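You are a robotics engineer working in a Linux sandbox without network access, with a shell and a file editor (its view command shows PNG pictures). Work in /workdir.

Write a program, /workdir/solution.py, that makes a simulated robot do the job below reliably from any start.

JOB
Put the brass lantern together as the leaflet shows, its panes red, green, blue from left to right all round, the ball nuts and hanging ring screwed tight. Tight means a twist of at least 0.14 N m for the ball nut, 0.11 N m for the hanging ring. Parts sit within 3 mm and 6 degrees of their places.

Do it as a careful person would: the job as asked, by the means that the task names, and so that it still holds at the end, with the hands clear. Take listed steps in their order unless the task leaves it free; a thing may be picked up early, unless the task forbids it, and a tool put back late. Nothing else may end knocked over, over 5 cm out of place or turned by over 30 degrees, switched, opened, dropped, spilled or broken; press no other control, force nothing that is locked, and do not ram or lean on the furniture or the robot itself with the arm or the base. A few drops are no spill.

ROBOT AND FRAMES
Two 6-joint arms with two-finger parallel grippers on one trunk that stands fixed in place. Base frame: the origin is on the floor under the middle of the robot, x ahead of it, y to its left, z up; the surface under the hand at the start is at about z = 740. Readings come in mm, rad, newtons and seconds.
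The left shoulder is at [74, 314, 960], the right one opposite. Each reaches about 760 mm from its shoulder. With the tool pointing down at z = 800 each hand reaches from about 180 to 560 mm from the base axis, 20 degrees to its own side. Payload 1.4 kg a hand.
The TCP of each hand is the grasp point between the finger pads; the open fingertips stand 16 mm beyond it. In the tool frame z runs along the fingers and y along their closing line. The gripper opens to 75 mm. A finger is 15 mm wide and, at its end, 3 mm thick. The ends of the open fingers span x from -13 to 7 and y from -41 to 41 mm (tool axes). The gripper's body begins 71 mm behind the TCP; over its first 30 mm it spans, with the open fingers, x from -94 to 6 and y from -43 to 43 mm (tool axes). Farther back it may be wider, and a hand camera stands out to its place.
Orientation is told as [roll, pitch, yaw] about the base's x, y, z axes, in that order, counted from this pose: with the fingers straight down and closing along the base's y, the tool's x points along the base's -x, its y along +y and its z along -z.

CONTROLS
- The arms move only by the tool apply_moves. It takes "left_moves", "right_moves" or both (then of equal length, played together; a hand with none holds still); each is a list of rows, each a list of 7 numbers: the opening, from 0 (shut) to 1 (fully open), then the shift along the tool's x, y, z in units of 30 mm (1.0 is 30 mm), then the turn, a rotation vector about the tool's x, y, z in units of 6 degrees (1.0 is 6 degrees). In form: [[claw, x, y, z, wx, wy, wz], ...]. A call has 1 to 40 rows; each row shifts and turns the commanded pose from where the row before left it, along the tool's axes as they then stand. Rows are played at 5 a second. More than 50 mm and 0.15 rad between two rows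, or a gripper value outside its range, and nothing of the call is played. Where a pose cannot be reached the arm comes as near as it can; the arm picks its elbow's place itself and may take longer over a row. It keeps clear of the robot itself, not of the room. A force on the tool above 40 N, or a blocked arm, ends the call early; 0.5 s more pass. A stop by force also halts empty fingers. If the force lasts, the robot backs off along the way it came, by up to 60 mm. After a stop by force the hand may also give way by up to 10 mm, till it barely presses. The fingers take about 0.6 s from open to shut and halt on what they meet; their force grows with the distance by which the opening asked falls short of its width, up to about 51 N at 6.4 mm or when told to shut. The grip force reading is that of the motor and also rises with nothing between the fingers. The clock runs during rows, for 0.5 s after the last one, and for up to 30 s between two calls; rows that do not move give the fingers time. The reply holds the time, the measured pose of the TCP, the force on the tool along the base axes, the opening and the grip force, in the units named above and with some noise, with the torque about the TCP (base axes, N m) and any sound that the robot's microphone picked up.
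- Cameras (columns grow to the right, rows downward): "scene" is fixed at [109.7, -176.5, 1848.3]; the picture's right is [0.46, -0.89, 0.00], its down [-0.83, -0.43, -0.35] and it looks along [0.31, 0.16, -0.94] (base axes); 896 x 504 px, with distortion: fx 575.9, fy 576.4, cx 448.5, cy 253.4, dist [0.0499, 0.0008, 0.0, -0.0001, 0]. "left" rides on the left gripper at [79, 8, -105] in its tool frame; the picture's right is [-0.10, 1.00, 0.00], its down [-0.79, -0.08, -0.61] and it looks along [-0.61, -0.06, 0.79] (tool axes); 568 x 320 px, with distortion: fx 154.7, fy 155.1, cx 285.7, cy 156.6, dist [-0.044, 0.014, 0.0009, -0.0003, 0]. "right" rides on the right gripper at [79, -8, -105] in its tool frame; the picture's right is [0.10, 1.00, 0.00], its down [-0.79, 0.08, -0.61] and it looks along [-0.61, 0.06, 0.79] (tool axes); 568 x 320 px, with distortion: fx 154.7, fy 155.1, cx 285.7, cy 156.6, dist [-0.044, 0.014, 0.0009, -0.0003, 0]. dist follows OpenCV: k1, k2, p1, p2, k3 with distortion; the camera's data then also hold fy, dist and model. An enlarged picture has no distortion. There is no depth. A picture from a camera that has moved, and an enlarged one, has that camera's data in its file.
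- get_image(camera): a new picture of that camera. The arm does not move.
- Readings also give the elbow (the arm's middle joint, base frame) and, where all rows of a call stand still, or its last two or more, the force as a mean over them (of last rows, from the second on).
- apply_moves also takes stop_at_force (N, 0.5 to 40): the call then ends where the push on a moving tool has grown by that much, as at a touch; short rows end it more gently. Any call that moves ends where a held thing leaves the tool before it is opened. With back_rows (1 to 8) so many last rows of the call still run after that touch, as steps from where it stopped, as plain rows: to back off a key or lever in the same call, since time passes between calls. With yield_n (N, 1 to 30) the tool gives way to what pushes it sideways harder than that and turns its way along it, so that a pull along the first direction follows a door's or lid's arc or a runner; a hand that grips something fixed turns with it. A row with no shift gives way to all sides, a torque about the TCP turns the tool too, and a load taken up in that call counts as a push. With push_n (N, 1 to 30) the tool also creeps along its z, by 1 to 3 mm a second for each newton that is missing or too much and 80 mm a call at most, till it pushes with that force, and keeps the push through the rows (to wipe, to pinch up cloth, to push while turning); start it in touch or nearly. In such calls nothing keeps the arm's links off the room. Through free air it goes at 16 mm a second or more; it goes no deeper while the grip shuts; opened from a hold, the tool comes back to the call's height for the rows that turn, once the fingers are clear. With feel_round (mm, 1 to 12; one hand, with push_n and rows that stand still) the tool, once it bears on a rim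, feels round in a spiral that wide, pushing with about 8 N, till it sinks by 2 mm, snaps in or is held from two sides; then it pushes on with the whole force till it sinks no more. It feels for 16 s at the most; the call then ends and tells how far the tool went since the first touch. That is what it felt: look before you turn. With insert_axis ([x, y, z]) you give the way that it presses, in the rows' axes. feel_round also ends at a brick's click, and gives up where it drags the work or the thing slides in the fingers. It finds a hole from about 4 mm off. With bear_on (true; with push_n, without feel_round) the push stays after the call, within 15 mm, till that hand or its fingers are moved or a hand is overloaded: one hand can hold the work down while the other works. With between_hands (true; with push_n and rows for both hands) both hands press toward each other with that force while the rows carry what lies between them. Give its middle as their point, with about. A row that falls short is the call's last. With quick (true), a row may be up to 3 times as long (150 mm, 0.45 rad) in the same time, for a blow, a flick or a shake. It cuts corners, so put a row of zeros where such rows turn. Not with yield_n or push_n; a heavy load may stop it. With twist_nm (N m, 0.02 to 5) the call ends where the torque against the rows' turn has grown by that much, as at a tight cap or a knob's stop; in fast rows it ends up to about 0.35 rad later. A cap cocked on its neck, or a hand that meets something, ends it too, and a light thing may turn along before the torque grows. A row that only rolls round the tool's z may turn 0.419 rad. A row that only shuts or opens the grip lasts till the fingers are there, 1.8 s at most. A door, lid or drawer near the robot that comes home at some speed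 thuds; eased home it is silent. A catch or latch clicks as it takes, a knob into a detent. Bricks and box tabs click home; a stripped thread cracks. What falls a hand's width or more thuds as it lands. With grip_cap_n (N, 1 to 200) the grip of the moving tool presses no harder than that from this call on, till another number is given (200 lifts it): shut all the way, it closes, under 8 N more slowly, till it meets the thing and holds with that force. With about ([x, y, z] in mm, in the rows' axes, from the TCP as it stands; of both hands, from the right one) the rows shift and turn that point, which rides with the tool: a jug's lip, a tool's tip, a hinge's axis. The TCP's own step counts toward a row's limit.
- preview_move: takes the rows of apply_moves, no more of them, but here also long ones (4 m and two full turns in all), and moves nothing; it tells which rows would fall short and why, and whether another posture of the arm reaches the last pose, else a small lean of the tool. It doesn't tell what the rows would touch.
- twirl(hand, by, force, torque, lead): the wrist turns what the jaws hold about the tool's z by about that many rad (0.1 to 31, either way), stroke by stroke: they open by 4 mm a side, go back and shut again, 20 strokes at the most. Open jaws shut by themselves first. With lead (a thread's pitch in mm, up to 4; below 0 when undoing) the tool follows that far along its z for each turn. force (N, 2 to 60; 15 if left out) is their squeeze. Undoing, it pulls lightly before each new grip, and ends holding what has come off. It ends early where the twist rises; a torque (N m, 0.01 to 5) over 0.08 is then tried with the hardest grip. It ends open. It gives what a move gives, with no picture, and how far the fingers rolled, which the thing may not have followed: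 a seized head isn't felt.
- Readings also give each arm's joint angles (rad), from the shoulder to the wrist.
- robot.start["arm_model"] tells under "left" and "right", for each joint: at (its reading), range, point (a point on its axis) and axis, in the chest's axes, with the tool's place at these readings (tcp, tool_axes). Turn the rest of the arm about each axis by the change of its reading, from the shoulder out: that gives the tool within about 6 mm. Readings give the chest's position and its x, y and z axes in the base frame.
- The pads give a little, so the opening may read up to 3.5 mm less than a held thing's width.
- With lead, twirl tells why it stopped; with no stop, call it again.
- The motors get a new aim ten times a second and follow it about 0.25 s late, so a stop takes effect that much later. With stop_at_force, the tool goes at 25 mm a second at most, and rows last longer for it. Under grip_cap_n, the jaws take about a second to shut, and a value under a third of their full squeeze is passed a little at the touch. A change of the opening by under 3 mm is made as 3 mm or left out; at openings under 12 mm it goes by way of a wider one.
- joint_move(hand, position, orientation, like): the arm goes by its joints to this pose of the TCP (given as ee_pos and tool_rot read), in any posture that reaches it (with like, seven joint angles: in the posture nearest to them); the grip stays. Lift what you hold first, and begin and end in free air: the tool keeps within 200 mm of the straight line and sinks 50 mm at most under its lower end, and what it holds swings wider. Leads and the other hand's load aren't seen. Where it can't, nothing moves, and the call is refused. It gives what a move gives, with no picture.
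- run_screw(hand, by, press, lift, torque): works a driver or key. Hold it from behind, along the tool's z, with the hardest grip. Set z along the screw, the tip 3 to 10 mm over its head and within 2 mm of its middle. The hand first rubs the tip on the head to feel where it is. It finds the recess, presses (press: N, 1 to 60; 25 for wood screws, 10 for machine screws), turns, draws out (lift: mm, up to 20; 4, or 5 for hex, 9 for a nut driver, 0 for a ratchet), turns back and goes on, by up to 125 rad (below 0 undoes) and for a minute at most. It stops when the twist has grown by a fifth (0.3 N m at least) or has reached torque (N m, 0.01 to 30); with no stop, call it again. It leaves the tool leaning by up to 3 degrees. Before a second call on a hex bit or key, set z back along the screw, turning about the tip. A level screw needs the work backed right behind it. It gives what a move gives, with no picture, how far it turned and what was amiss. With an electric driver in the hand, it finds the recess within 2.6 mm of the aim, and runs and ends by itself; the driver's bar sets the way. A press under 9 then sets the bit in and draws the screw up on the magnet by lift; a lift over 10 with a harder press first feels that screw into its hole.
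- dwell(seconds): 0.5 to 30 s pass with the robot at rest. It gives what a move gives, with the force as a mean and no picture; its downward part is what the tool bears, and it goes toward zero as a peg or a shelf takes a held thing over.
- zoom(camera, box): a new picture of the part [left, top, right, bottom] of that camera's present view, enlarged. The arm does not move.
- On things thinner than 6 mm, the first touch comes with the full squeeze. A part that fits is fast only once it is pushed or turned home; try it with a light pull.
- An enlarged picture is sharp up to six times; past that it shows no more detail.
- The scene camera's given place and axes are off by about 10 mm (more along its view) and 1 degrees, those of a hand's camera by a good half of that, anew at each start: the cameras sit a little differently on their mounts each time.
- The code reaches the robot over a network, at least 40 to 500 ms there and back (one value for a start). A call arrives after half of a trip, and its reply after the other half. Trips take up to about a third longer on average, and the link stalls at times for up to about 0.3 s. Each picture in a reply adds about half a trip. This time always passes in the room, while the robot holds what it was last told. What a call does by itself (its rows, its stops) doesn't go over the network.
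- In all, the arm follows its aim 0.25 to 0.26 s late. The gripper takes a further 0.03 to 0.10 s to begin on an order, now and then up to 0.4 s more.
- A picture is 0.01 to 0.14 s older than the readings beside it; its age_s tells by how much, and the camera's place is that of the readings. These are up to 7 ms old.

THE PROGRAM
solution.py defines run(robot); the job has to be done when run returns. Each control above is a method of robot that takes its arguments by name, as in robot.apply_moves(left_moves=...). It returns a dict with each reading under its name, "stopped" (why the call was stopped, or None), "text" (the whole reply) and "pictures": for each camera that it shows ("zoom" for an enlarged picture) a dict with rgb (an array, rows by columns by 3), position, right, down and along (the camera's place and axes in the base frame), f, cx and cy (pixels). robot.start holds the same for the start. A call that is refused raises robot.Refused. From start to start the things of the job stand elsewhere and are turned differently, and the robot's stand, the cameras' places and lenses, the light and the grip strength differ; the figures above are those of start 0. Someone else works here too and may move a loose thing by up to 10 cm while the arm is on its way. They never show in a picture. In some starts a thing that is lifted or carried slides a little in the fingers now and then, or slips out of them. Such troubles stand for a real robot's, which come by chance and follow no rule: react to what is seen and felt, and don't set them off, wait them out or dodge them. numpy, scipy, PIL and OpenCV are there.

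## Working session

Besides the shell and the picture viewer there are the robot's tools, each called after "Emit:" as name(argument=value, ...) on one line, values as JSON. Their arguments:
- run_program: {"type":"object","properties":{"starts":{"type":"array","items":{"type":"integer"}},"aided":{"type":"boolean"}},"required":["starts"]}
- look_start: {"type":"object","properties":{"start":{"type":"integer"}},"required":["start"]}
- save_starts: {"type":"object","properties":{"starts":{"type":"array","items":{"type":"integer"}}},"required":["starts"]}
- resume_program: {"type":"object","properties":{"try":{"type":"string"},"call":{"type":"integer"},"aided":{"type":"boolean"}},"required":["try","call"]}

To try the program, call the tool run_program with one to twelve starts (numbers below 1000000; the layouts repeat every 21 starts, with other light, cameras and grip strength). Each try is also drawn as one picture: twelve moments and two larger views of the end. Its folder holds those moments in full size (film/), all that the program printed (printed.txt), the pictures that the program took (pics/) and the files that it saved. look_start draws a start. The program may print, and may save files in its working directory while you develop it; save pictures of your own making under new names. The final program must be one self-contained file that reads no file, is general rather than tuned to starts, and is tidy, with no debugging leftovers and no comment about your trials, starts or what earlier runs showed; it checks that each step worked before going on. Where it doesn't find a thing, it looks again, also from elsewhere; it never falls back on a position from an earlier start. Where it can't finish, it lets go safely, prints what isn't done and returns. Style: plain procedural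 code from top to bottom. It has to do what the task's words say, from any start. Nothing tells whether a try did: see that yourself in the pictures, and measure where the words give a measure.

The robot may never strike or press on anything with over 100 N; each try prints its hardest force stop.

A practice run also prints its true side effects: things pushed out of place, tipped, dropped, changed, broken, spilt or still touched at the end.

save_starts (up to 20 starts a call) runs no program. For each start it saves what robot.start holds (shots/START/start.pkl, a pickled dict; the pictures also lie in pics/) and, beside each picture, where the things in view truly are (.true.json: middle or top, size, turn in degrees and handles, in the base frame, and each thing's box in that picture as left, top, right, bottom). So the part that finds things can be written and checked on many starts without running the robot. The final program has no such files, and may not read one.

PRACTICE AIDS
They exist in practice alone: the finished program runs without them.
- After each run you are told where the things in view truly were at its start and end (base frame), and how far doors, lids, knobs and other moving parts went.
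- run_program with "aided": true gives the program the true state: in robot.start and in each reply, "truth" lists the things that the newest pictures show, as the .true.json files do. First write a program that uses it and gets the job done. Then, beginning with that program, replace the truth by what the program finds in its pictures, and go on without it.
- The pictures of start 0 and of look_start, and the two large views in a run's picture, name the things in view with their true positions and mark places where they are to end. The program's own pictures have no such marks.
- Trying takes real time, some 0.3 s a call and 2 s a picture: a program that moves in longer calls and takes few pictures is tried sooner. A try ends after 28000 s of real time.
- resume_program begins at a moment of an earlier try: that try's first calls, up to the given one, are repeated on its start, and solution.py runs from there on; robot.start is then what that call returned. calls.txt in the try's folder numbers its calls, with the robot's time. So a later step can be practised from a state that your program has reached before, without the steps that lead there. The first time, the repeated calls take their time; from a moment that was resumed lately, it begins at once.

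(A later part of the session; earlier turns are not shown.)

```bash
cd /workdir; for s in 46 48 50 55 59 60 73; do echo "== $s"; awk '/SEATED dome/{f=1} f' runs/019_start$s/printed.txt | grep -v "^     " | grep -v -E "torque grew|UNDO" | sed 's/; the commanded pose.*//; s/ r[0-9]* c[0-9]*\]/]/' | cut -c1-170 | head -32; done
```

```text
== 46
[882 1403s] SEATED dome
[882 1403s] checkpoint 14ring
[887 1415s] located ring 506.5 437.9 754.4 t104 off 2 59/63 
[896 1426s] grasp l ring gap 34.9 48 nudge -2.5 1.0 2.0 fit -0.3 0.6 -0.7 -0.0 0.5 -1.0 p36
[902 1442s] put down True [315.8 452.  744.4] tilt 18.0 yaw 180.0
[907 1450s] located ring 317.9 457.5 764.1 t2 off 6 55/55 
[913 1460s] grasp l ring gap 21.0 56 nudge -0.1 -1.5 -0.0 fit 0.5 -0.4 -0.8 -0.6 0.1 -0.5 p2
[926 1478s] steer grip change -0.7 0.2 1.8 0.6 2.9 -1.4 
[927 1479s] lower True 13.3(-0.4 -0.0 F1) 6.7(-1.7 -0.7 F16)
[935 1492s] screw False 4.5/0
[939 1494s] NOT SEATED ring
[939 1494s] failed: set_in left from install
[952 1521s] failed: take_viewpoint left from look_at
[952 1521s] failed: take_viewpoint left from look_at
[978 1567s] located ring 320.8 329.3 746.2 t104 off 336 57/56 SEARCHED
[984 1577s] grasp l ring gap 33.4 58 nudge -2.2 -0.5 -0.1 fit -0.0 -7.9 0.3 -0.5 1.3 0.2 p35
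   ! apply_moves stopped in row 7 (left hand): the held thing left the tool
[988 1588s] failed: glide left from put_down
[990 1592s] put down True [315.8 455.9 742.7] tilt 9.0 yaw 180.0
[1003 1618s] located ring 302.8 501.8 747.7 t103 off 48 59/58 SEARCHED
[1009 1626s] grasp l ring gap 34.9 54 nudge -3.4 0.3 -1.0 fit -0.2 -0.1 -0.1 0.2 0.4 0.6 p9
[1017 1643s] put down True [340.8 445.5 754. ] tilt 100.0 yaw 0.0
[1022 1649s] located ring 344.1 423.8 745.2 t104 off 7 57/60 
   ! apply_moves stopped in row 1 (left hand): the force on the tool passed its limit at 40 N (the readings are from after the stop)
[1033 1663s] GRASP FAILED l ring gap 54.4 57 nudge -3.0 -0.2 0.6 fit -0.5 -0.6 0.2 0.5 0.8 0.0 p38
[1038 1670s] located ring 344.6 423.4 745.2 t104 off 4 57/60 
[1046 1683s] grasp l ring gap 21.0 53 nudge -2.8 0.5 2.2 fit 0.2 -0.5 -1.9 0.2 0.8 -0.1 p47
[1054 1702s] put down True [315.8 452.  744.3] tilt 18.0 yaw 173.1
[1059 1709s] located ring 317.7 453.1 763.2 t2 off 9 54/55 
[1068 1721s] grasp l ring gap 21.0 55 nudge -0.2 -1.5 -0.0 fit -0.5 -0.2 1.0 -0.2 0.1 -0.6 p1
[1084 1739s] steer grip change 0.6 0.1 0.7 0.0 1.0 -1.2 
[1085 1741s] lower True 13.2(-0.0 0.2 F0) 3.4(0.3 -0.1 F8)
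== 48
[821 1503s] SEATED dome
[821 1503s] checkpoint 14ring
[826 1516s] located ring 547.4 452.9 756.2 t104 off 4 60/62 
[835 1529s] grasp l ring gap 34.6 59 nudge 0.7 -1.1 1.2 fit 0.1 0.1 -0.2 0.2 0.5 -0.0 p17
[841 1544s] put down True [358.3 397.9 754. ] tilt 100.0 yaw -150.0
[846 1553s] located ring 347.0 420.3 746.5 t103 off 3 64/61 
[854 1569s] GRASP FAILED l ring gap 53.9 58 nudge -1.7 -1.2 0.1 fit -0.2 -0.9 -0.2 0.3 0.0 0.2 p36
[859 1577s] located ring 368.5 418.7 746.3 t103 off 23 65/61 
[866 1592s] grasp l ring gap 21.0 53 nudge -2.8 -1.2 1.3 fit 0.0 0.3 -0.3 0.0 -0.2 0.1 p46
[872 1608s] put down True [295.6 472.  744.3] tilt 18.0 yaw -174.0
[877 1617s] located ring 295.8 470.8 762.5 t1 off 11 54/60 
[885 1630s] grasp l ring gap 21.0 60 nudge -0.3 -0.2 -0.3 fit -0.7 -0.3 2.1 -0.5 0.3 0.1 p1
[898 1650s] steer grip change 0.1 0.2 1.2 0.5 1.4 0.0 
[899 1653s] lower True 13.2(-0.4 -0.6 F0) 4.0(-0.4 -0.4 F8)
[954 1758s] tighten 0.21 4.5/0 1.3/0 0.8/0 0.3/-3 -0.2/2 -0.4/0 -0.9/1 -1.3/0 -1.5/-21! 3 7 19 18 21
[970 1775s] tighten 0.23 2 2 23
[970 1775s] screw True 
[972 1778s] SEATED ring
The lantern is put together.
[974 1787s] end
== 50
[911 1468s] SEATED dome
[911 1468s] checkpoint 14ring
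[916 1480s] located ring 518.5 517.5 752.7 t116 off 2 58/63 
[925 1493s] grasp l ring gap 34.5 48 nudge -2.2 -1.5 0.9 fit 0.3 -1.6 0.3 -1.1 -0.7 -0.3 p18
   ! apply_moves stopped in row 38 (left hand): the held thing left the tool
[927 1503s] failed: travel left from put_down
[931 1512s] put down True [309.4 485.5 754. ] tilt 100.0 yaw 0.0
[944 1530s] located ring 369.2 475.5 746.6 t104 off 62 59/62 SEARCHED
   ! apply_moves None ["left hand out of reach, approached as far as the arm can: row 1 (row 1: the arm can't take that pose from this posture; short by 0.0 mm and 0.087 
[952 1545s] GRASP FAILED l ring gap 54.5 54 nudge -3.7 -0.3 2.2 fit 0.1 -0.0 -0.7 -0.6 1.2 0.7 p36
[957 1554s] located ring 368.3 477.1 746.8 t104 off 3 61/63 
[965 1566s] grasp l ring gap 20.9 54 nudge -3.4 -0.7 1.1 fit 0.1 0.4 -0.8 0.5 0.7 -0.2 p47
   ! apply_moves stopped in row 1 (left hand): the force on the tool passed its limit at 50 N (the readings are from after the stop)
[974 1585s] put down True [309.4 452.  744.4] tilt 18.0 yaw -180.0
[979 1594s] located ring 314.9 450.7 762.1 t1 off 13 53/61 
[986 1604s] grasp l ring gap 20.9 59 nudge -0.6 0.3 -0.3 fit -0.1 -0.2 -0.2 -0.1 -0.3 -0.5 p1
[996 1620s] steer grip change -1.6 0.2 3.1 0.3 0.2 1.1 
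[997 1622s] lower True 12.6(-0.3 0.2 F-2) 3.5(0.0 -0.3 F8)
[1048 1711s] tighten 0.39 4.5/3 1.7/3 1.2/1 0.7/2 0.2/2 -0.5/3 -1.0/1 -1.5/-5 -1.5/-25! 3 7 16 39
[1067 1727s] tighten 0.26 -3 6 18 19 18 26
[1067 1727s] screw True 
[1069 1729s] SEATED ring
The lantern is put together.
[1071 1737s] end
== 55
[784 1471s] SEATED dome
[784 1471s] checkpoint 14ring
[789 1486s] located ring 558.0 484.1 755.9 t103 off 2 58/63 
[796 1499s] grasp l ring gap 21.0 65 nudge -0.2 1.1 0.2 fit 0.0 -0.1 -0.1 -0.0 -0.2 0.2 p30
[803 1514s] put down True [335.6 467.2 761.8] tilt 100.0 yaw -132.0
[808 1523s] located ring 312.6 475.0 746.3 t103 off 12 60/60 
[817 1542s] GRASP FAILED l ring gap 53.9 52 nudge -1.9 -2.9 2.5 fit -0.4 -0.2 -1.9 -0.2 0.1 0.1 p47
[822 1550s] located ring 334.1 469.2 745.4 t102 off 22 59/62 
[830 1566s] grasp l ring gap 20.6 50 nudge -1.0 -2.3 3.0 fit 0.0 0.2 -0.0 0.1 1.0 -0.6 p47
[836 1582s] put down True [313.5 452.  744.3] tilt 18.0 yaw 172.7
[841 1591s] located ring 317.5 452.1 762.9 t1 off 11 55/52 
[850 1605s] grasp l ring gap 21.0 58 nudge -0.1 -1.7 0.5 fit 0.7 -0.3 1.5 0.3 0.3 -0.0 p1
[863 1626s] steer grip change 0.5 0.1 0.9 -0.2 -1.1 0.2 
[864 1628s] lower True 13.6(-0.5 0.2 F-2) 4.1(0.2 0.2 F8)
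[915 1729s] tighten 0.21 4.5/-1 2.0/5 1.5/2 1.0/3 0.5/-3 -0.3/2 -0.5/1 -1.2/0 -1.5/-25! 3 -3 21
[915 1729s] screw True 
[917 1732s] SEATED ring
The lantern is put together.
[919 1740s] end
== 59
[778 1253s] SEATED dome
[778 1253s] checkpoint 14ring
[783 1266s] located ring 548.4 477.1 750.2 t96 off 5 58/62 
[789 1275s] grasp l ring gap 19.7 59 nudge -0.3 1.0 -0.3 fit 0.3 -0.7 0.9 -0.2 0.6 -0.6 p7
[796 1290s] put down True [320.  467.2 756.4] tilt 100.0 yaw -115.7
[801 1299s] located ring 300.1 484.7 747.8 t103 off 7 57/61 
[808 1312s] grasp l ring gap 33.6 50 nudge 0.1 -0.2 1.5 fit 0.3 0.4 -0.0 0.9 -0.6 -0.1 p48
   ! apply_moves stopped in row 4 (left hand): the held thing left the tool
[809 1313s] failed: glide left from lift
[814 1323s] failed: lift left from stand_up
[835 1357s] located ring 267.6 456.8 747.5 t104 off 43 54/61 SEARCHED
[844 1369s] grasp l ring gap 21.2 56 nudge -0.9 -1.0 -0.7 fit -0.1 -0.7 0.3 -0.4 0.4 0.1 p12
[850 1381s] put down True [320.  467.2 753.9] tilt 100.0 yaw -121.4
[855 1389s] located ring 301.1 479.1 747.9 t103 off 4 60/54 
[862 1402s] grasp l ring gap 34.8 49 nudge -0.8 -1.4 1.9 fit 0.1 -0.3 -0.4 0.3 0.1 0.5 p47
   ! apply_moves stopped in row 8 (left hand): the held thing left the tool
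[866 1414s] failed: glide left from put_down
[868 1418s] put down True [297.9 475.9 742.7] tilt 9.0 yaw 180.0
[881 1438s] located ring 318.9 536.5 746.6 t104 off 64 65/58 SEARCHED
   ! apply_moves stopped in row 1 (left hand): the held thing left the tool
[892 1455s] GRASP FAILED l ring gap 54.5 57 nudge -1.9 -3.3 -0.1 fit 0.7 1.5 -0.3 0.2 -0.6 -0.0 p37
[897 1460s] located ring 342.5 545.1 749.0 t103 off 28 63/57 
[904 1474s] grasp l ring gap 21.2 50 nudge -1.6 -1.5 1.8 fit 0.3 -0.3 -1.1 0.6 -0.9 -0.4 p46
   ! apply_moves stopped in row 1 (left hand): the force on the tool passed its limit at 55 N (the readings are from after the stop)
[911 1489s] put down True [297.9 472.  744.4] tilt 18.0 yaw -179.3
[916 1497s] located ring 296.8 476.6 763.5 t1 off 7 57/57 
[925 1508s] grasp l ring gap 20.9 60 nudge -0.1 -1.5 -0.3 fit -0.4 -0.0 1.6 -0.3 0.0 -0.5 p2
[935 1524s] steer grip change -0.2 0.8 3.2 0.5 3.7 -1.2 
[936 1526s] lower True 13.1(-0.2 0.4 F1) 3.4(-0.4 0.2 F9)
[985 1617s] tighten 0.43 4.5/1 2.2/3 1.7/-6 1.2/0 0.7/1 0.1/3 -0.4/3 -1.0/0 -1.5/-24! 0 5 43
[985 1617s] screw True 
[987 1619s] SEATED ring
== 60
[776 1312s] SEATED dome
[776 1312s] checkpoint 14ring
[781 1323s] located ring 547.1 471.0 755.0 t104 off 3 60/62 
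[792 1342s] GRASP FAILED l ring gap 54.4 60 nudge -1.8 -2.8 0.3 fit -0.2 -0.5 0.1 0.5 0.5 -0.1 p36
[797 1349s] located ring 543.6 486.9 756.1 t104 off 19 62/65 
[804 1362s] grasp l ring gap 21.0 56 nudge -1.3 1.0 1.2 fit -0.3 -0.6 -0.0 -0.2 0.6 -0.0 p0
[810 1373s] put down True [326.7 465.5 754. ] tilt 100.0 yaw 0.1
[815 1379s] located ring 328.5 441.3 744.7 t104 off 5 59/61 
[825 1398s] GRASP FAILED l ring gap 53.8 62 nudge -1.5 -2.9 0.8 fit -0.7 -0.3 -0.2 0.3 1.2 -0.0 p33
[830 1405s] located ring 347.5 446.9 745.5 t104 off 22 62/62 
[837 1418s] grasp l ring gap 21.1 54 nudge -2.8 0.3 2.7 fit 0.1 -0.2 -0.9 0.7 1.1 0.2 p48
[844 1437s] put down True [326.7 432.  744.4] tilt 18.0 yaw 178.4
[849 1445s] located ring 330.5 431.5 762.2 t1 off 12 56/56 
[858 1456s] grasp l ring gap 21.0 60 nudge -0.7 -0.2 -0.6 fit -0.5 -0.1 1.6 -0.1 -0.0 0.4 p2
[874 1475s] steer grip change -2.2 0.2 2.4 -0.2 2.6 4.1 
[875 1477s] lower True 13.4(0.7 0.3 F-1) 3.5(0.1 0.6 F8)
[925 1572s] tighten 0.37 4.5/-3 2.0/3 1.5/2 1.0/0 0.5/2 -0.1/0 -0.7/1 -0.7/0 -1.5/-17! -6 11 37
[925 1572s] screw True 
[927 1574s] SEATED ring
The lantern is put together.
[929 1582s] end
== 73
[794 1497s] SEATED dome
[794 1497s] checkpoint 14ring
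[799 1511s] located ring 547.8 371.6 754.4 t105 off 5 66/66 
[805 1525s] grasp l ring gap 34.7 60 nudge -3.7 0.4 0.6 fit 0.1 -2.6 0.4 -0.2 -0.2 -0.0 p30
[811 1537s] put down True [348.7 442.1 754. ] tilt 100.0 yaw -30.0
[816 1544s] located ring 340.4 421.7 745.4 t103 off 6 64/56 
   ! apply_moves stopped in row 1 (left hand): the force on the tool passed its limit at 40 N (the readings are from after the stop)
[826 1560s] GRASP FAILED l ring gap 53.6 55 nudge -1.5 1.1 2.6 fit 0.1 0.1 -0.7 1.2 0.6 0.0 p47
[831 1568s] located ring 336.8 420.7 748.8 t103 off 4 62/50 
[838 1580s] grasp l ring gap 21.1 57 nudge 0.4 -0.2 -0.0 fit 0.3 -1.6 -3.1 -0.4 -1.0 0.5 p45
[845 1598s] put down True [335.9 412.  744.4] tilt 18.0 yaw 177.0
[850 1607s] located ring 339.4 412.1 764.7 t2 off 10 55/55 
[856 1618s] grasp l ring gap 21.1 59 nudge 0.3 -1.3 0.6 fit -0.2 0.1 -0.5 1.2 0.2 1.1 p2
[866 1635s] steer grip change 0.4 0.3 -0.2 0.2 0.8 1.4 
[867 1638s] lower True 12.4(0.3 -0.3 F1) 3.7(0.7 0.2 F10)
[916 1742s] tighten 0.21 4.5/3 2.9/-3 2.4/2 1.9/-1 1.4/0 0.7/-5 0.2/0 -0.3/0 -0.6/-17! 2 12 15 21
[916 1742s] screw True 
[918 1745s] SEATED ring
The lantern is put together.
[920 1753s] end
```

```bash
cd /workdir; ls runs/019_start46 | head -40; ls runs/ | tail -15; cat dev/tools.py
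```

```text
calls.txt
cp_10nut.pkl
cp_11nut.pkl
cp_12nut.pkl
cp_13dome.pkl
cp_14ring.pkl
cp_1cup.pkl
cp_2candle.pkl
cp_3pane.pkl
cp_4pane.pkl
cp_5pane.pkl
cp_6pane.pkl
cp_7pane.pkl
cp_8pane.pkl
cp_9crown.pkl
film
film.png
fits.pkl
hang.txt
lag.pkl
pics
printed.txt
solution.py
views.pkl
017_start49
017_start52
017_start56
019_start20
019_start46
019_start48
019_start50
019_start51
019_start53
019_start55
019_start57
019_start58
019_start59
019_start60
019_start73

# ================================================================ development only
import pickle as _pk, time as _tm, os as _os2, sys as _sy
np.set_printoptions(precision=2, suppress=True, linewidth=200)
DEV = {'calls': 0, 'views': [], 'truth': {}, 't0': _tm.time(), 'n': 0}
_call = call
def call(control, **a):
    r = _call(control, **a); DEV['calls'] += 1
    if r.get('truth'): DEV['truth'] = r['truth']
    if r.get('stopped') or 'short' in r['text']:
        print('   !', control, r.get('stopped'), [l for l in r['text'].split('\n') if 'short' in l])
    if r.get('sound'): print('   sound', r['sound'])
    for l in r['text'].split('\n'):
        if 'sound' in l or 'heard' in l: print('   ~', l)
    return r
_make_view = make_view
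def make_view(hand, picture):
    v = _make_view(hand, picture); v['rgb'] = picture['rgb']; v['id'] = DEV['calls']; v['truth'] = DEV['truth']
    DEV['views'].append({'hand': hand, 'picture': {k: x for k, x in picture.items() if k != 'rgb'}, 'id': v['id'], 'truth': DEV['truth'], 'errors': {h: arms[h]['errors'].copy() for h in SIDE},
                         'readings': {k: x for k, x in job['readings'].items() if k not in ('pictures', 'text', 'arm_model', 'truth')}})
    return v
def say(*a): print('[%d %.0fs r%.0f c%.0f]' % (DEV['calls'], job['readings']['t'], _tm.time() - DEV['t0'], _tm.process_time()), *a, flush=True)
def overlay(view, items, scale=1, gamma=.7):
    img = cv2.resize((255 * (view['rgb'][..., ::-1] / 255.) ** gamma).astype(np.uint8), None, fx=scale, fy=scale, interpolation=cv2.INTER_CUBIC)
    if not items: return img
    C = inv(view['camera']); faces = apply(C, np.concatenate([apply(T, m['faces']) for m, T in items] + [view['blinds']]))
    for m, T in items:
        p, _ = outline(m, C @ T, 4 / scale * norm((C @ T)[:3, 3]) / view['lens'][0, 0]); p = p[p[:, 2] > 20]
        u = ((project(view['lens'], p) + .5) * scale - .5).round().astype(int); k = (u >= 0).all(1) & (u < img.shape[1::-1]).all(1)
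        k[k] = ~hidden(p[k], faces); img[u[k, 1], u[k, 0]] = (255, 255, 0)
    return img
def sheet(ims, c, path='/tmp/a.png'):
    h = max(i.shape[0] for i in ims); w = max(i.shape[1] for i in ims)
    ims = [np.pad(i, ((0, h - i.shape[0]), (0, w - i.shape[1]), (0, 0))) for i in ims]; ims += [ims[0] * 0] * (-len(ims) % c)
    cv2.imwrite(path, np.vstack([np.hstack(ims[i:i + c]) for i in range(0, len(ims), c)]))
def checkpoint(name):
    say('checkpoint', name)
    _pk.dump(({k: v for k, v in job.items() if k != 'robot'}, arms, DEV['calls']), open('cp_%s.pkl' % name, 'wb'))
def restore(path, robot=None):
    DEV['dir'] = _os2.path.dirname(path); j, a, n = _pk.load(open(path, 'rb')); job.clear(); job.update(j); arms.update(a); DEV['calls'] = n; job['robot'] = robot
    if robot is not None: print('restored at call', n, 'offset', np.array(robot.start['left_ee_pos']) - job['readings']['left_ee_pos'] if 'left_ee_pos' in robot.start else None)
def save_views(): _pk.dump(DEV['views'], open('views.pkl', 'wb')); _pk.dump(DEV.get('fits'), open('fits.pkl', 'wb')); _pk.dump(DEV.get('lag'), open('lag.pkl', 'wb'))
def replay(rec, errors=None):
    job['readings'] = rec['readings']; DEV['truth'] = rec['truth']; DEV['calls'] = rec['id']
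    for h in SIDE: arms[h]['errors'] = (errors or rec['errors'])[h]
    pic = dict(rec['picture'])
    if 'rgb' not in pic: pic['rgb'] = cv2.imread(rec['file'])[..., ::-1]
    v = make_view(rec['hand'], pic); DEV['views'].clear(); return v
def show(T): return '%s tilt %.1f yaw %.1f' % (T[:3, 3].round(1), tilt_of(T) / DEG, heading_of(T[:3, 0]) / DEG)
def six(T): return untwist(T) / np.r_[1, 1, 1, DEG, DEG, DEG]
NAMES = {'frame': 'lantern frame', 'pane': 'lantern pane', 'cup': 'candle cup', 'candle': 'lantern candle', 'crown': 'crown plate', 'dome': 'lantern dome', 'nut': 'ball nut', 'ring': 'hanging ring'}
def versus(truth, parts=None):
    f = [t for t in truth if t['name'] == NAMES['frame']][0]; F = job['frame']['pose']
    dy = (np.radians(f['yaw']) - heading_of(F[:3, 0]) + PI / 3) % (2 * PI / 3) - PI / 3
    W = shift(*f['centre'][:2]) @ spin(Z, dy) @ shift(-F[0, 3], -F[1, 3]); out = ['frame yaw %.1f' % (dy / DEG)]
    for p in parts or job['parts'][1:]:
        c = apply(W @ pose_of(p), MODELS[p['kind']]['faces'].reshape(-1, 3)); c = (c.min(0) + c.max(0)) / 2
        ts = [t for t in truth if t['name'] == NAMES[p['kind']]]
        if not ts: out.append(p['kind'] + ' ?'); continue
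        t = min(ts, key=lambda t: norm(t['centre'] - c))
        out.append('%s%s %s t%.0f/%s' % (p['kind'], p['colour'][0] if p['kind'] == 'pane' else '', (c - t['centre']).round().astype(int).tolist(), tilt_of(pose_of(p)) / DEG, t.get('tilt', '')))
    return '; '.join(out)
```

```bash
cd /workdir; for d in runs/01[4-9]_*; do [ -f $d/printed.txt ] && { echo -n "$(basename $d): "; grep -E "(grasp|GRASP FAILED) l ring|left the tool|passed its limit|put down|located ring" $d/printed.txt | awk '/located ring/{f=1} f' | sed -E 's/.*located ring.* t([0-9]+) .*/| t\1/; s/.*GRASP FAILED l ring gap ([0-9]+).* p([0-9]+)/FAIL\1p\2/; s/.*grasp l ring gap ([0-9]+).* p([0-9]+)/g\1p\2/; s/.*left the tool.*/SLIP/; s/.*limit at ([0-9]+).*/F\1/; s/.*put down.*tilt ([0-9]+).*/>\1/' | tr '\n' ' '; echo; }; done; grep -n "" runs/019_start50/calls.txt | sed -n '962,977p' | cut -c1-200;  grep -n "" runs/019_start59/calls.txt | sed -n '901,914p' | cut -c1-200
```

```text
014_start0: [900 1477s r1614 c88] located ring [522.3 536.2 752.7] tilt 90.9 yaw 64.8 sc 0.62 >97 [917 1502s r1638 c88] located ring [274.9 471.  758.5] tilt 112.9 yaw 113.3 sc 0.51 [929 1520s r1651 c89] located ring [265.6 484.3 751.5] tilt 103.8 yaw 100.9 sc 0.58 [937 1531s r1660 c89] located ring [265.8 483.3 753.1] tilt 103.4 yaw 100.2 sc 0.61 [945 1543s r1671 c90] located ring [265.4 482.8 754.6] tilt 103.8 yaw 100.0 sc 0.62 [953 1554s r1683 c90] located ring [266.3 483.9 752.4] tilt 103.9 yaw 99.6 sc 0.58 [961 1564s r1691 c91] located ring [264.7 481.7 758.6] tilt 109.6 yaw 108.0 sc 0.52 
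014_start2: 
015_start2: 
015_start24: | t111 
016_start2: | t105 g20p15 >100 | t104 FAIL54p37 | t103 g21p0 >100 | t104 g34p48 >9 | t2 g21p2 
016_start22: 
016_start24: | t112 g19p9 >100 | t103 F40 g34p36 >9 | t2 g21p2 
016_start28: | t1 g21p1 
016_start29: | t116 FAIL53p17 | t116 SLIP g17p30 >100 | t103 g34p48 >9 | t2 g21p2 
016_start31: | t104 g34p3 >100 | t104 g33p49 SLIP | t104 g21p46 >18 | t1 g21p1 
016_start35: | t95 g19p37 >18 | t2 g21p2 
016_start36: | t116 g21p30 >100 | t104 FAIL54p33 | t103 g21p18 >100 | t103 g34p46 >9 | t1 g20p1 
017_start33: | t104 FAIL53p36 | t104 g21p47 >18 | t1 g20p1 
017_start40: | t1 g21p1 
017_start43: | t89 g19p20 SLIP | t93 g20p23 >100 | t104 g34p38 >9 | t1 g21p1 
017_start45: | t111 g19p54 >18 | t1 g21p0 
017_start47: | t2 g21p2 
017_start49: | t2 g21p2 
017_start52: 
017_start56: | t97 g20p41 >18 | t1 g21p1 
019_start20: | t104 g34p47 >9 | t1 g21p1 
019_start46: | t104 g34p36 >18 | t2 g21p2 | t104 g33p35 SLIP >9 | t103 g34p9 >100 | t104 F40 FAIL54p38 | t104 g21p47 >18 | t2 g21p1 
019_start48: | t104 g34p17 >100 | t103 FAIL53p36 | t103 g21p46 >18 | t1 g21p1 
019_start50: | t116 g34p18 SLIP >100 | t104 FAIL54p36 | t104 g20p47 F50 >18 | t1 g20p1 
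019_start51: | t104 g19p14 >100 | t104 g34p48 >9 | t1 g21p0 
019_start53: | t90 g21p13 >100 | t104 g34p48 >9 | t1 g21p0 
019_start55: | t103 g21p30 >100 | t103 FAIL53p47 | t102 g20p47 >18 | t1 g21p1 
019_start57: | t116 g34p3 >100 | t103 g34p7 >100 | t103 g34p46 >9 | t1 g20p1 
019_start58: | t100 g34p50 >0 | t2 g21p1 
019_start59: | t96 g19p7 >100 | t103 g33p48 SLIP | t104 g21p12 >100 | t103 g34p47 SLIP >9 | t104 SLIP FAIL54p37 | t103 g21p46 F55 >18 | t1 g20p2 
019_start60: | t104 FAIL54p36 | t104 g21p0 >100 | t104 FAIL53p33 | t104 g21p48 >18 | t1 g21p2 
019_start73: | t105 g34p30 >100 | t103 F40 FAIL53p47 | t103 g21p45 >18 | t2 g21p2 
962:962 1561.7 s apply_moves
963:963 1562.6 s apply_moves
964:964 1564.2 s apply_moves
965:965 1565.9 s apply_moves
966:966 1567.7 s apply_moves
967:967 1576.3 s apply_moves
968:968 1577.7 s apply_moves
969:969 1578.8 s apply_moves
970:970 1579.6 s apply_moves
971:971 1581.6 s apply_moves
972:972 1582.5 s apply_moves
973:973 1583.5 s apply_moves
974:974 1585.4 s apply_moves
975:975 1586.2 s apply_moves
976:976 1590.8 s apply_moves
977:977 1590.9 s zoom
901:901 1470.5 s apply_moves
902:902 1471.2 s apply_moves
903:903 1472.8 s apply_moves
904:904 1474.4 s apply_moves
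905:905 1476.2 s apply_moves
906:906 1481.9 s apply_moves
907:907 1482.7 s apply_moves
908:908 1484.9 s apply_moves
909:909 1485.8 s apply_moves
910:910 1486.8 s apply_moves
911:911 1488.8 s apply_moves
912:912 1489.6 s apply_moves
913:913 1494.5 s apply_moves
914:914 1494.6 s zoom
```

```bash
cd /workdir; for d in runs/01[6-9]_*; do [ -f $d/printed.txt ] && { echo -n "$(basename $d): "; awk '/checkpoint 10nut/{f=1} /checkpoint 13dome/{f=0} /checkpoint 14ring/{f=1; print "RING"} f' $d/printed.txt | grep -E "lower|enter|RING|screw False" | sed -E 's/.*(lower|enter) (True|False) [^)]*\) //; s/\([-0-9. ]* F/F/g; s/\)//g; s/.*screw False.*/SF/' | tr '\n' '|'; echo; }; done; sed -n '/checkpoint 14ring/,/NOT SEATED/p' runs/019_start46/printed.txt | cut -c1-200; sed -n '/NOT SEATED/,+3p' runs/019_start46/printed.txt | cut -c1-200
```

```text
016_start2: 
016_start22: 
016_start24: 
016_start28: 
016_start29: 
016_start31: 
016_start35: 
016_start36: 
017_start33: 5.2F12|4.7F14|5.1F8|RING|3.1F10|
017_start40: 5.3F11|5.4F13|4.9F9|RING|3.2F7|
017_start43: 5.0F9|4.9F14|4.9F12|RING|3.6F7|
017_start45: 6.9F13|4.4F12|4.4F13|RING|3.0F11|
017_start47: 3.8F14|4.6F12|4.8F10|RING|3.7F8|
017_start49: 5.6F11|5.2F14|5.0F12|RING|4.5F8|
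017_start52: 
017_start56: 5.5F8|4.6F16|5.0F8|RING|3.8F8|
019_start20: 5.2F7|4.2F11|5.1F10|RING|3.7F8|
019_start46: 5.0F13|4.2F11|5.3F9|RING|6.7F16|SF|3.4F8|
019_start48: 5.1F12|4.4F15|5.2F11|RING|4.0F8|
019_start50: 5.0F11|5.2F17|4.9F11|RING|3.5F8|
019_start51: 5.7F10|5.5F14|5.0F10|RING|3.7F8|
019_start53: 5.0F12|4.7F16|4.8F10|RING|3.3F9|
019_start55: 4.9F15|5.1F10|5.2F10|RING|4.1F8|
019_start57: 5.1F10|3.8F11|5.0F8|RING|3.1F9|
019_start58: 5.0F13|5.1F11|5.4F9|RING|3.9F8|
019_start59: 4.7F10|3.7F15|5.2F8|RING|3.4F9|
019_start60: 5.3F9|4.4F14|6.4F13|RING|3.5F8|
019_start73: 5.6F14|4.9F6|4.4F9|RING|3.7F10|
[882 1403s r1883 c101] checkpoint 14ring
[887 1415s r1895 c101] located ring 506.5 437.9 754.4 t104 off 2 59/63 
[896 1426s r1908 c102] grasp l ring gap 34.9 48 nudge -2.5 1.0 2.0 fit -0.3 0.6 -0.7 -0.0 0.5 -1.0 p36
[902 1442s r1926 c102] put down True [315.8 452.  744.4] tilt 18.0 yaw 180.0
[907 1450s r1934 c102] located ring 317.9 457.5 764.1 t2 off 6 55/55 
[913 1460s r1943 c103] grasp l ring gap 21.0 56 nudge -0.1 -1.5 -0.0 fit 0.5 -0.4 -0.8 -0.6 0.1 -0.5 p2
[926 1478s r1972 c104] steer grip change -0.7 0.2 1.8 0.6 2.9 -1.4 
     919 1.7 2.0 20.5 1.3 2.2 -0.9 | 49/52/55/56 
     922 0.4 0.7 13.7 0.1 0.8 -0.5 | 52/51/56/55 
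     925 -0.4 -0.0 13.3 0.1 1.0 -0.3 | 50/50/56/57 
[927 1479s r1975 c104] lower True 13.3(-0.4 -0.0 F1) 6.7(-1.7 -0.7 F16)
[935 1492s r1999 c105] screw False 4.5/0
     932 0.9 0.9 -0.3 -2.3 -1.9 45.8 | 49/50/23/27 WIDE
[939 1494s r2004 c105] NOT SEATED ring
[939 1494s r2004 c105] NOT SEATED ring
     938 0.2 0.7 -0.4 -0.9 0.5 48.6 | 49/50/21/26 WIDE
[939 1494s r2004 c105] failed: set_in left from install
[952 1521s r2035 c107] failed: take_viewpoint left from look_at
```

```bash
cd /workdir; sed -n '/checkpoint 10nut/,/checkpoint 11nut/p' runs/017_start45/printed.txt | cut -c1-200; sed -n '/checkpoint 12nut/,/checkpoint 13/p' runs/019_start60/printed.txt | cut -c1-200; echo; sed -n '50,104p' runs/019_start50/printed.txt | cut -c1-230
```

```text
[436 733s r809 c76] checkpoint 10nut
[441 745s r819 c76] located nut 415.2 388.4 758.3 t88 off 5 63/64 
[450 757s r830 c77] grasp l nut gap 20.5 62 nudge -1.7 0.4 -0.5 fit 0.5 0.1 0.0 -0.2 -0.0 -0.0 p19
[457 772s r845 c77] put down True [311.2 455.5 744.3] tilt 18.0 yaw 77.9
[462 781s r852 c78] located nut 311.2 456.0 755.2 t1 off 5 63/63 
[470 790s r859 c78] grasp l nut gap 20.2 61 nudge 0.0 0.0 0.0 fit 0.3 0.0 -0.1 0.4 -0.2 0.0 p2
[486 807s r883 c80] steer grip change -0.4 0.5 0.0 0.2 0.4 0.0 
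     476 -1.0 1.8 17.8 0.3 0.7 0.0 | 70/65/60/56 
     479 -1.1 1.6 11.4 0.3 0.1 0.3 | 69/66/61/57 
     482 0.0 1.7 12.4 0.2 0.0 0.0 | 69/67/61/56 
     485 1.2 0.3 14.5 0.0 -0.2 -0.1 | 69/65/61/55 
[487 809s r885 c80] lower True 14.5(1.2 0.3 F2) 6.9(1.5 -0.1 F13)
   ! apply_moves stopped in row 9 (left hand): the torque grew by the amount asked; the commanded pose is now the measured one []
[549 923s r1028 c82] tighten 0.27 4.5/0 4.1/4 3.5/2 3.0/2 2.4/-3 1.6/2 1.0/1 0.4/-3 -0.2/0 -0.8/4 -1.4/-11! 11 21 27
[549 923s r1028 c82] screw True 
     492 0.0 -0.8 5.6 0.5 -1.1 119.8 | 62/67/60/60 
     511 -0.0 -0.6 3.1 0.6 -0.8 119.9 | 63/66/62/62 
     530 0.1 -0.4 0.7 -0.1 -1.1 120.0 | 63/68/57/59 
     539 -0.0 -0.6 0.1 0.3 -0.7 120.0 | 63/67/59/62 
[551 926s r1032 c82] SEATED nut
[551 926s r1032 c82] checkpoint 11nut
[655 1103s r1507 c81] checkpoint 12nut
[660 1113s r1517 c81] located nut 529.8 432.5 763.9 t2 off 2 62/64 
[668 1126s r1528 c82] grasp l nut gap 20.6 63 nudge 0.0 0.0 0.0 fit -0.5 -0.5 1.2 0.4 0.2 -0.0 p2
[681 1145s r1559 c84] steer grip change -0.8 0.6 -0.2 1.0 1.7 -0.0 
     674 0.1 -2.8 18.1 0.9 1.8 -0.5 | 68/69/60/56 
     677 0.5 -1.3 17.3 0.3 0.3 -0.0 | 67/69/58/53 
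     680 -0.6 0.2 13.9 0.5 0.3 0.2 | 67/69/59/54 
[682 1147s r1562 c84] lower True 13.9(-0.6 0.2 F0) 6.4(-0.6 -0.1 F13)
   ! apply_moves stopped in row 10 (left hand): the torque grew by the amount asked; the commanded pose is now the measured one []
[739 1261s r1722 c87] tighten 0.28 4.5/5 3.8/3 3.3/0 2.7/4 2.1/0 1.4/1 0.9/-1 0.3/2 -0.3/1 -0.9/0 -1.4/-19! 1 28
[739 1261s r1722 c87] screw True 
     687 0.3 -0.1 5.3 0.3 -0.8 135.2 | 67/69/61/60 
     707 0.3 -0.1 2.9 0.3 -0.7 135.3 | 67/68/59/60 
     726 0.2 -0.0 0.6 0.7 -0.9 134.8 | 68/69/58/58 
     733 0.2 -0.1 0.1 0.8 -1.1 135.0 | 68/68/61/56 
[741 1264s r1725 c87] SEATED nut
[741 1264s r1725 c87] checkpoint 13dome

[243 442s r588 c53] grasp l pane gap 4.1 64 nudge -3.0 0.3 -0.1 fit -0.9 0.1 -0.6 -0.1 -0.2 -0.1 p17
[256 459s r617 c55] steer grip change 1.1 -1.8 3.6 -0.3 -0.3 2.5 
     249 2.4 13.3 127.1 0.1 -0.1 0.6 | 68/66/45/72 
     252 0.8 -1.2 114.1 -0.9 0.0 1.5 | 68/66/54/72 
     255 -0.8 0.4 116.5 0.4 -0.4 0.7 | 67/67/47/72 
[264 480s r645 c55] enter False 116.5(-0.8 0.4 F-3) 110.5(0.7 1.1 F18) 110.3(1.1 1.0 F17) 110.4(0.2 1.1 F18) 110.5(0.4 0.6 F16) 110.3(1.4 1.7 F16) 110.5(-1.4 0.7 F18) 110.7(0.8 0.5 F18)
[267 480s r647 c56] steer grip change -0.2 0.4 0.1 -0.1 0.1 -1.3 
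     266 -0.6 0.1 116.8 0.4 0.0 -0.7 | 67/66/50/72 
[275 500s r674 c56] enter False 116.6(-0.6 0.9 F-2) 116.8(-0.6 0.1 F-2) 110.4(0.1 -0.3 F19) 110.4(0.7 0.5 F20) 110.6(-0.4 0.4 F17) 110.4(0.5 -0.5 F20) 110.1(0.7 1.1 F20) 110.4(-1.0 0.5 F19) 110.3(1.8 0.4 F20)
[278 501s r677 c56] steer grip change -0.0 -0.4 -0.0 -0.1 0.0 0.6 
     277 -0.7 0.4 117.2 0.3 0.0 -0.0 | 68/66/45/72 
[286 521s r704 c56] enter False 115.0(0.5 0.5 F-2) 117.2(-0.7 0.4 F-2) 110.7(0.1 0.1 F18) 110.6(0.7 0.1 F18) 110.6(-0.5 1.1 F22) 110.7(-2.6 -0.1 F18) 110.7(2.2 1.4 F20) 111.0(-2.2 0.7 F18) 110.4(2.3 -0.1 F20)
[292 524s r711 c57] steer grip change 2.0 -0.2 -0.1 -0.2 -1.1 -0.6 
     288 2.8 0.8 116.4 0.2 -1.3 0.3 | 67/67/43/72 
     291 0.4 -0.5 115.8 -0.3 -0.1 -1.0 | 67/67/55/72 
[300 543s r738 c57] enter False 117.3(-0.1 0.7 F-2) 115.8(0.4 -0.5 F-1) 110.6(-0.5 -0.9 F17) 110.6(-1.7 -0.5 F16) 110.9(-1.8 0.5 F17) 110.8(-1.5 -1.2 F15) 110.5(-1.4 0.0 F15) 110.7(-1.6 -0.4 F16) 110.4(-1.6 -0.8 F14)
[302 546s r741 c57] failed: set_in left from install
[321 567s r774 c60] steer grip change 0.1 -1.4 -0.4 0.3 0.0 4.7 
     311 2.3 13.9 122.7 0.0 0.4 1.6 | 66/66/40/73 
     314 0.4 0.0 116.2 0.2 0.1 3.2 | 67/66/44/73 
     317 -1.0 -1.1 115.5 -0.1 -0.2 0.2 | 68/66/41/73 
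     320 0.3 -1.0 115.3 -0.1 -0.3 0.5 | 67/66/44/73 
[329 587s r797 c60] enter False 116.5(0.3 -0.1 F-3) 116.0(0.2 0.2 F-1) 115.3(0.3 -1.0 F-2) 110.1(-0.5 -1.3 F15) 110.0(-1.7 -1.3 F16) 110.3(-2.0 -0.4 F15) 110.2(-2.1 -1.2 F15) 110.5(-1.5 -0.3 F13) 110.6(-2.2 -0.0 F14) 110.4(0.0 -1.
[338 592s r809 c60] steer grip change -0.4 2.0 0.2 0.0 0.3 -4.4 
     331 -0.4 2.5 117.7 -0.3 -0.0 -7.9 | 67/66/65/69 
     334 -0.5 0.7 114.9 0.3 0.2 3.0 | 66/66/50/73 
     337 0.2 -0.2 115.6 0.3 -0.2 1.5 | 68/67/51/73 
[342 600s r819 c60] lower True 116.8(-0.3 -0.5 F-2) 115.6(0.2 -0.2 F-2) 105.2(0.3 -0.7 F1) 64.4(0.7 -0.7 F1) 25.2(1.0 -0.3 F1) 0.9(1.4 -0.5 F1)
[346 603s r823 c61] SEATED pane
     345 -1.2 0.5 -0.2 0.2 0.0 -0.2 | 66/67/62/64 
[346 603s r823 c61] checkpoint 6pane
[351 614s r833 c62] located pane 524.7 191.3 801.1 t0 off 0 62/61 
[357 623s r841 c62] grasp l pane gap 4.1 58 nudge -1.0 -0.2 0.4 fit -1.6 0.1 0.8 0.0 -0.3 -0.4 p17
[370 641s r869 c63] steer grip change -1.4 0.4 0.9 0.3 0.3 0.2 
     363 -1.0 13.5 124.1 -0.3 0.7 -0.0 | 66/67/67/70 
     366 -0.1 0.9 116.0 0.3 -0.1 0.5 | 67/67/68/69 
     369 -0.4 0.8 115.7 0.3 -0.0 -0.1 | 67/67/69/69 
[374 649s r882 c63] lower True 115.7(-0.4 0.8 F0) 104.1(0.4 0.2 F-0) 64.4(0.4 -0.0 F1) 24.7(0.1 -0.1 F2) 0.5(0.3 -0.7 F5)
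[378 652s r887 c64] SEATED pane
     377 -0.3 -0.8 -0.3 -0.2 0.0 -0.3 | 66/66/47/61 
[378 652s r887 c64] checkpoint 7pane
[383 664s r901 c65] located pane 445.2 189.0 799.7 t0 off 2 62/63 
[390 674s r913 c65] grasp l pane gap 4.1 58 nudge -1.9 0.6 0.4 fit 2.2 0.2 0.5 -0.0 0.1 0.3 p5
[414 705s r968 c68] steer grip change -18.6 -16.0 7.5 -9.8 7.2 9.2 FAILED
     397 -6.2 6.2 124.0 -4.4 1.0 1.4 | 67/66/45/58 
     400 -21.5 22.9 124.3 4.3 10.0 -0.6 | 68/64/42/64 WIDE
     403 0.5 7.0 123.3 -4.9 -0.2 2.7 | 68/66/41/52 
     406 -0.0 8.8 123.8 -4.6 -1.0 4.5 | 67/65/38/46 
     409 -0.5 9.9 123.7 -2.8 -0.5 1.9 | 68/66/40/49 
     412 -0.1 10.0 122.8 -2.3 -0.8 2.2 | 68/65/42/47 
[415 706s r969 c68] failed: set_in left from install
[449 742s r1035 c74] steer grip change 24.7 13.2 -5.5 9.5 -9.0 -9.6 
     424 44.4 8.7 132.3 2.4 -22.7 -14.3 | 67/67/25/51 WIDE
     427 -21.2 26.9 115.9 5.1 11.3 0.9 | 69/68/53/60 
     430 -11.1 17.8 118.7 2.1 5.4 0.8 | 69/67/55/62 
```

```bash
cd /workdir/dev; cat v1.py; sed -n '104,122p' ../runs/019_start50/printed.txt | cut -c1-200; sed -n '80,98p' ../runs/019_start51/printed.txt | cut -c1-130;  sed -n '54,72p' ../runs/019_start46/printed.txt | cut -c1-130
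```

```text
"""v1.py RUNDIR scale cols ids... : overlays of the fits that used these views"""
from lib import *
import pickle,sys
def load(d):
    import glob,os
    restore(sorted(glob.glob(d+'/cp_*.pkl'),key=os.path.getmtime)[-1])
    V=pickle.load(open(d+'/views.pkl','rb')); P=sorted(glob.glob(d+'/pics/*_zoom.png'),key=lambda f:int(os.path.basename(f).split('_')[0]))
    for r,f in zip(V[::-1],P[::-1]): r['file']=f
    return {r['id']:r for r in V},pickle.load(open(d+'/fits.pkl','rb'))
def models(f): return [joined(MODELS['frame'],*[moved(MODELS[k],s) for k,s in f['seats']]) if k=='lantern' else MODELS[k] for k in f['kinds']]
if __name__=='__main__':
    R,F=load('../runs/'+sys.argv[1]); ims=[]
    for i in sys.argv[4:]:
        raw=i.endswith('r'); i=int(i.rstrip('r')); v=replay(R[i]); f=[f for f in F if i in f['ids']]
        im=overlay(v,[] if raw or not f else list(zip(models(f[-1]),f[-1]['after'])),float(sys.argv[2])); cv2.putText(im,str(i),(5,20),0,.6,(0,255,255),2); ims.append(im)
    sheet(ims,int(sys.argv[3]))
     430 -11.1 17.8 118.7 2.1 5.4 0.8 | 69/67/55/62 
     433 -4.9 15.4 120.7 0.8 2.4 1.0 | 69/67/59/60 
     436 -2.2 15.6 121.8 0.6 0.9 -0.1 | 68/67/58/64 
     439 -1.8 2.2 116.3 -0.3 0.4 1.0 | 69/68/55/61 
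     442 1.3 -1.2 116.5 -0.0 -0.4 0.2 | 68/68/59/61 
     445 1.5 -1.2 116.4 0.1 -0.8 -1.4 | 67/67/59/62 
     448 0.5 0.1 115.9 -0.2 0.1 0.8 | 68/68/58/61 
[453 750s r1049 c74] lower True 122.5(0.6 13.0 F0) 115.9(0.5 0.1 F-0) 103.5(-0.1 -0.2 F1) 64.6(-0.3 0.0 F2) 25.0(-0.5 0.0 F1) 0.6(-0.7 -0.1 F4)
[457 752s r1054 c74] SEATED pane
     456 -1.2 0.1 0.1 0.5 0.2 0.4 | 67/66/62/60 
[457 752s r1054 c74] checkpoint 8pane
[462 764s r1065 c75] located pane 526.3 274.6 801.8 t0 off 2 65/64 
[468 774s r1075 c75] grasp l pane gap 4.1 68 nudge -3.1 -0.6 1.1 fit 0.4 0.2 -1.4 0.2 -0.1 0.1 p17
[481 789s r1101 c76] steer grip change 0.8 -1.1 2.5 -0.8 0.3 -1.4 
     474 2.7 -16.7 124.5 -0.4 -0.3 0.4 | 66/68/50/69 
     477 -0.4 -15.3 122.6 -0.3 0.2 -1.5 | 66/68/64/69 
     480 -0.2 0.1 117.0 -0.1 0.3 -0.2 | 67/68/51/71 
[485 797s r1114 c76] lower True 117.0(-0.2 0.1 F1) 102.9(0.1 -0.1 F1) 63.7(0.2 -0.7 F2) 23.8(-0.1 -1.0 F1) 0.3(0.2 -0.7 F1)
[489 800s r1118 c77] SEATED pane
     346 0.7 -0.6 114.8 -0.4 0.2 0.4 | 69/65/64/66 
     349 -2.5 -0.0 115.9 -0.1 1.4 -0.2 | 68/64/65/65 
     352 -2.5 -0.3 115.8 0.1 0.9 0.1 | 68/65/67/64 
     355 -2.7 0.5 117.0 0.2 1.1 0.1 | 68/64/62/65 
     358 1.0 -0.7 116.7 -0.2 -0.5 -0.1 | 68/65/67/63 
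[367 683s r864 c66] enter False 116.7(1.0 -0.7 F2) 110.2(0.7 -1.2 F20) 110.1(0.1 -0.8 F21) 110.1(1.5 -1.4 F21) 110.1(0.6 -0.7 F21)
[376 688s r876 c67] steer grip change -0.5 0.1 -0.0 0.1 0.2 0.1 
     369 1.2 -0.2 117.1 -0.2 -0.6 -0.1 | 68/64/62/65 
     372 -1.1 -0.3 116.2 -0.2 0.5 -0.2 | 68/65/62/63 
     375 0.7 -0.2 115.3 0.2 -0.1 0.1 | 68/64/61/65 
[384 710s r916 c67] enter False 116.9(2.0 -0.3 F-3) 115.3(0.7 -0.2 F2) 110.0(0.9 0.2 F21) 109.9(-0.0 -0.5 F22) 110.4(0.7 -1.0 F20)
[387 711s r919 c67] steer grip change -0.1 -0.1 0.3 -0.1 -0.6 -0.0 
     386 0.3 -0.5 116.9 0.3 -0.7 0.2 | 68/65/61/64 
[395 733s r951 c68] enter False 114.1(-0.0 -1.1 F-1) 116.9(0.3 -0.5 F-2) 110.6(0.2 -1.2 F18) 110.3(0.2 -0.9 F20) 110.5(1.0 -1.1 F2
[404 738s r964 c68] steer grip change 5.2 0.6 -1.1 0.3 -1.8 -0.1 
     397 3.8 -0.5 116.3 0.4 -1.5 0.1 | 68/64/60/66 
     400 4.5 0.8 114.2 0.3 -1.3 0.4 | 68/64/63/63 
     403 1.0 -0.7 115.6 -0.1 -0.6 -0.2 | 68/64/61/65 
[408 748s r978 c69] lower True 117.4(1.5 -0.4 F-2) 115.6(1.0 -0.7 F-2) 103.9(-0.2 -0.5 F-0) 64.6(0.6 -1.3 F1) 24.9(0.0 -1.2 F2) 0.
[252 446s r585 c56] located pane 452.8 225.1 799.9 t0 off 3 58/58 
[259 457s r594 c56] grasp l pane gap 4.2 64 nudge -2.6 -0.4 0.7 fit -1.4 0.5 -0.8 0.1 -0.1 -0.6 p17
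[269 471s r616 c58] steer grip change 1.3 -1.0 1.5 -0.1 0.1 -1.1 
     265 1.3 13.2 123.9 0.4 0.1 -0.6 | 63/67/54/72 
     268 -0.5 0.6 116.7 -0.3 0.1 -0.4 | 63/67/58/72 
[277 491s r642 c58] enter False 116.7(-0.5 0.6 F-0) 111.4(-1.5 1.1 F22) 111.3(-0.3 1.1 F22) 110.9(-1.4 1.6 F23) 110.5(-0.6 0.5 F19
[289 497s r656 c59] steer grip change 5.3 -0.0 -0.0 0.0 -2.9 0.6 
     279 5.7 0.4 116.3 -0.3 -2.8 0.0 | 63/67/59/72 
     282 0.7 -0.6 115.5 -1.2 -0.5 -3.7 | 63/67/55/73 
     285 -0.6 0.8 116.8 1.1 0.1 3.0 | 62/67/58/71 
     288 -0.2 0.3 117.6 0.7 0.2 2.1 | 62/67/58/71 
[297 520s r685 c59] enter False 116.0(0.3 1.1 F-2) 117.6(-0.2 0.3 F-1) 110.5(-5.6 -0.1 F20) 110.1(0.2 0.4 F20) 109.6(-1.5 0.5 F19)
[306 524s r695 c59] steer grip change 10.0 0.1 0.8 0.1 -5.6 -0.3 
     299 10.5 0.8 117.5 0.9 -5.1 1.3 | 63/67/60/72 
     302 1.6 -0.8 114.4 -0.3 -0.4 -0.0 | 63/67/59/72 
     305 0.4 -0.8 116.2 -0.2 -0.2 -0.0 | 61/67/60/72 
[310 532s r706 c60] lower True 116.7(0.6 -0.5 F-4) 116.2(0.4 -0.8 F2) 103.9(0.8 -1.1 F2) 64.6(-0.0 -2.0 F1) 25.1(0.3 -1.4 F2) 0.4(
[314 535s r711 c60] SEATED pane
     313 0.1 0.9 -0.8 0.8 0.2 -0.3 | 64/67/60/57 
```

```bash
cd /workdir/dev; rm -f /tmp/a.png; python3 v1.py 019_start50 1 3 254 255 255r 396 397 397r 399 400 400r 411 412 412r 2>&1 | tail -3
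```

```text
    raw=i.endswith('r'); i=int(i.rstrip('r')); v=replay(R[i]); f=[f for f in F if i in f['ids']]
                                                        ~^^^
KeyError: 254
```

View /tmp/a.png

```text
The path /tmp/a.png does not exist. Please provide a valid path.
```

```bash
cd /workdir/dev; rm -f /tmp/a.png; python3 v1.py 019_start50 1 3 255 256 255r 397 398 398r 400 401 401r 412 413 413r 2>&1 | tail -3
```

```text
(no output)
```

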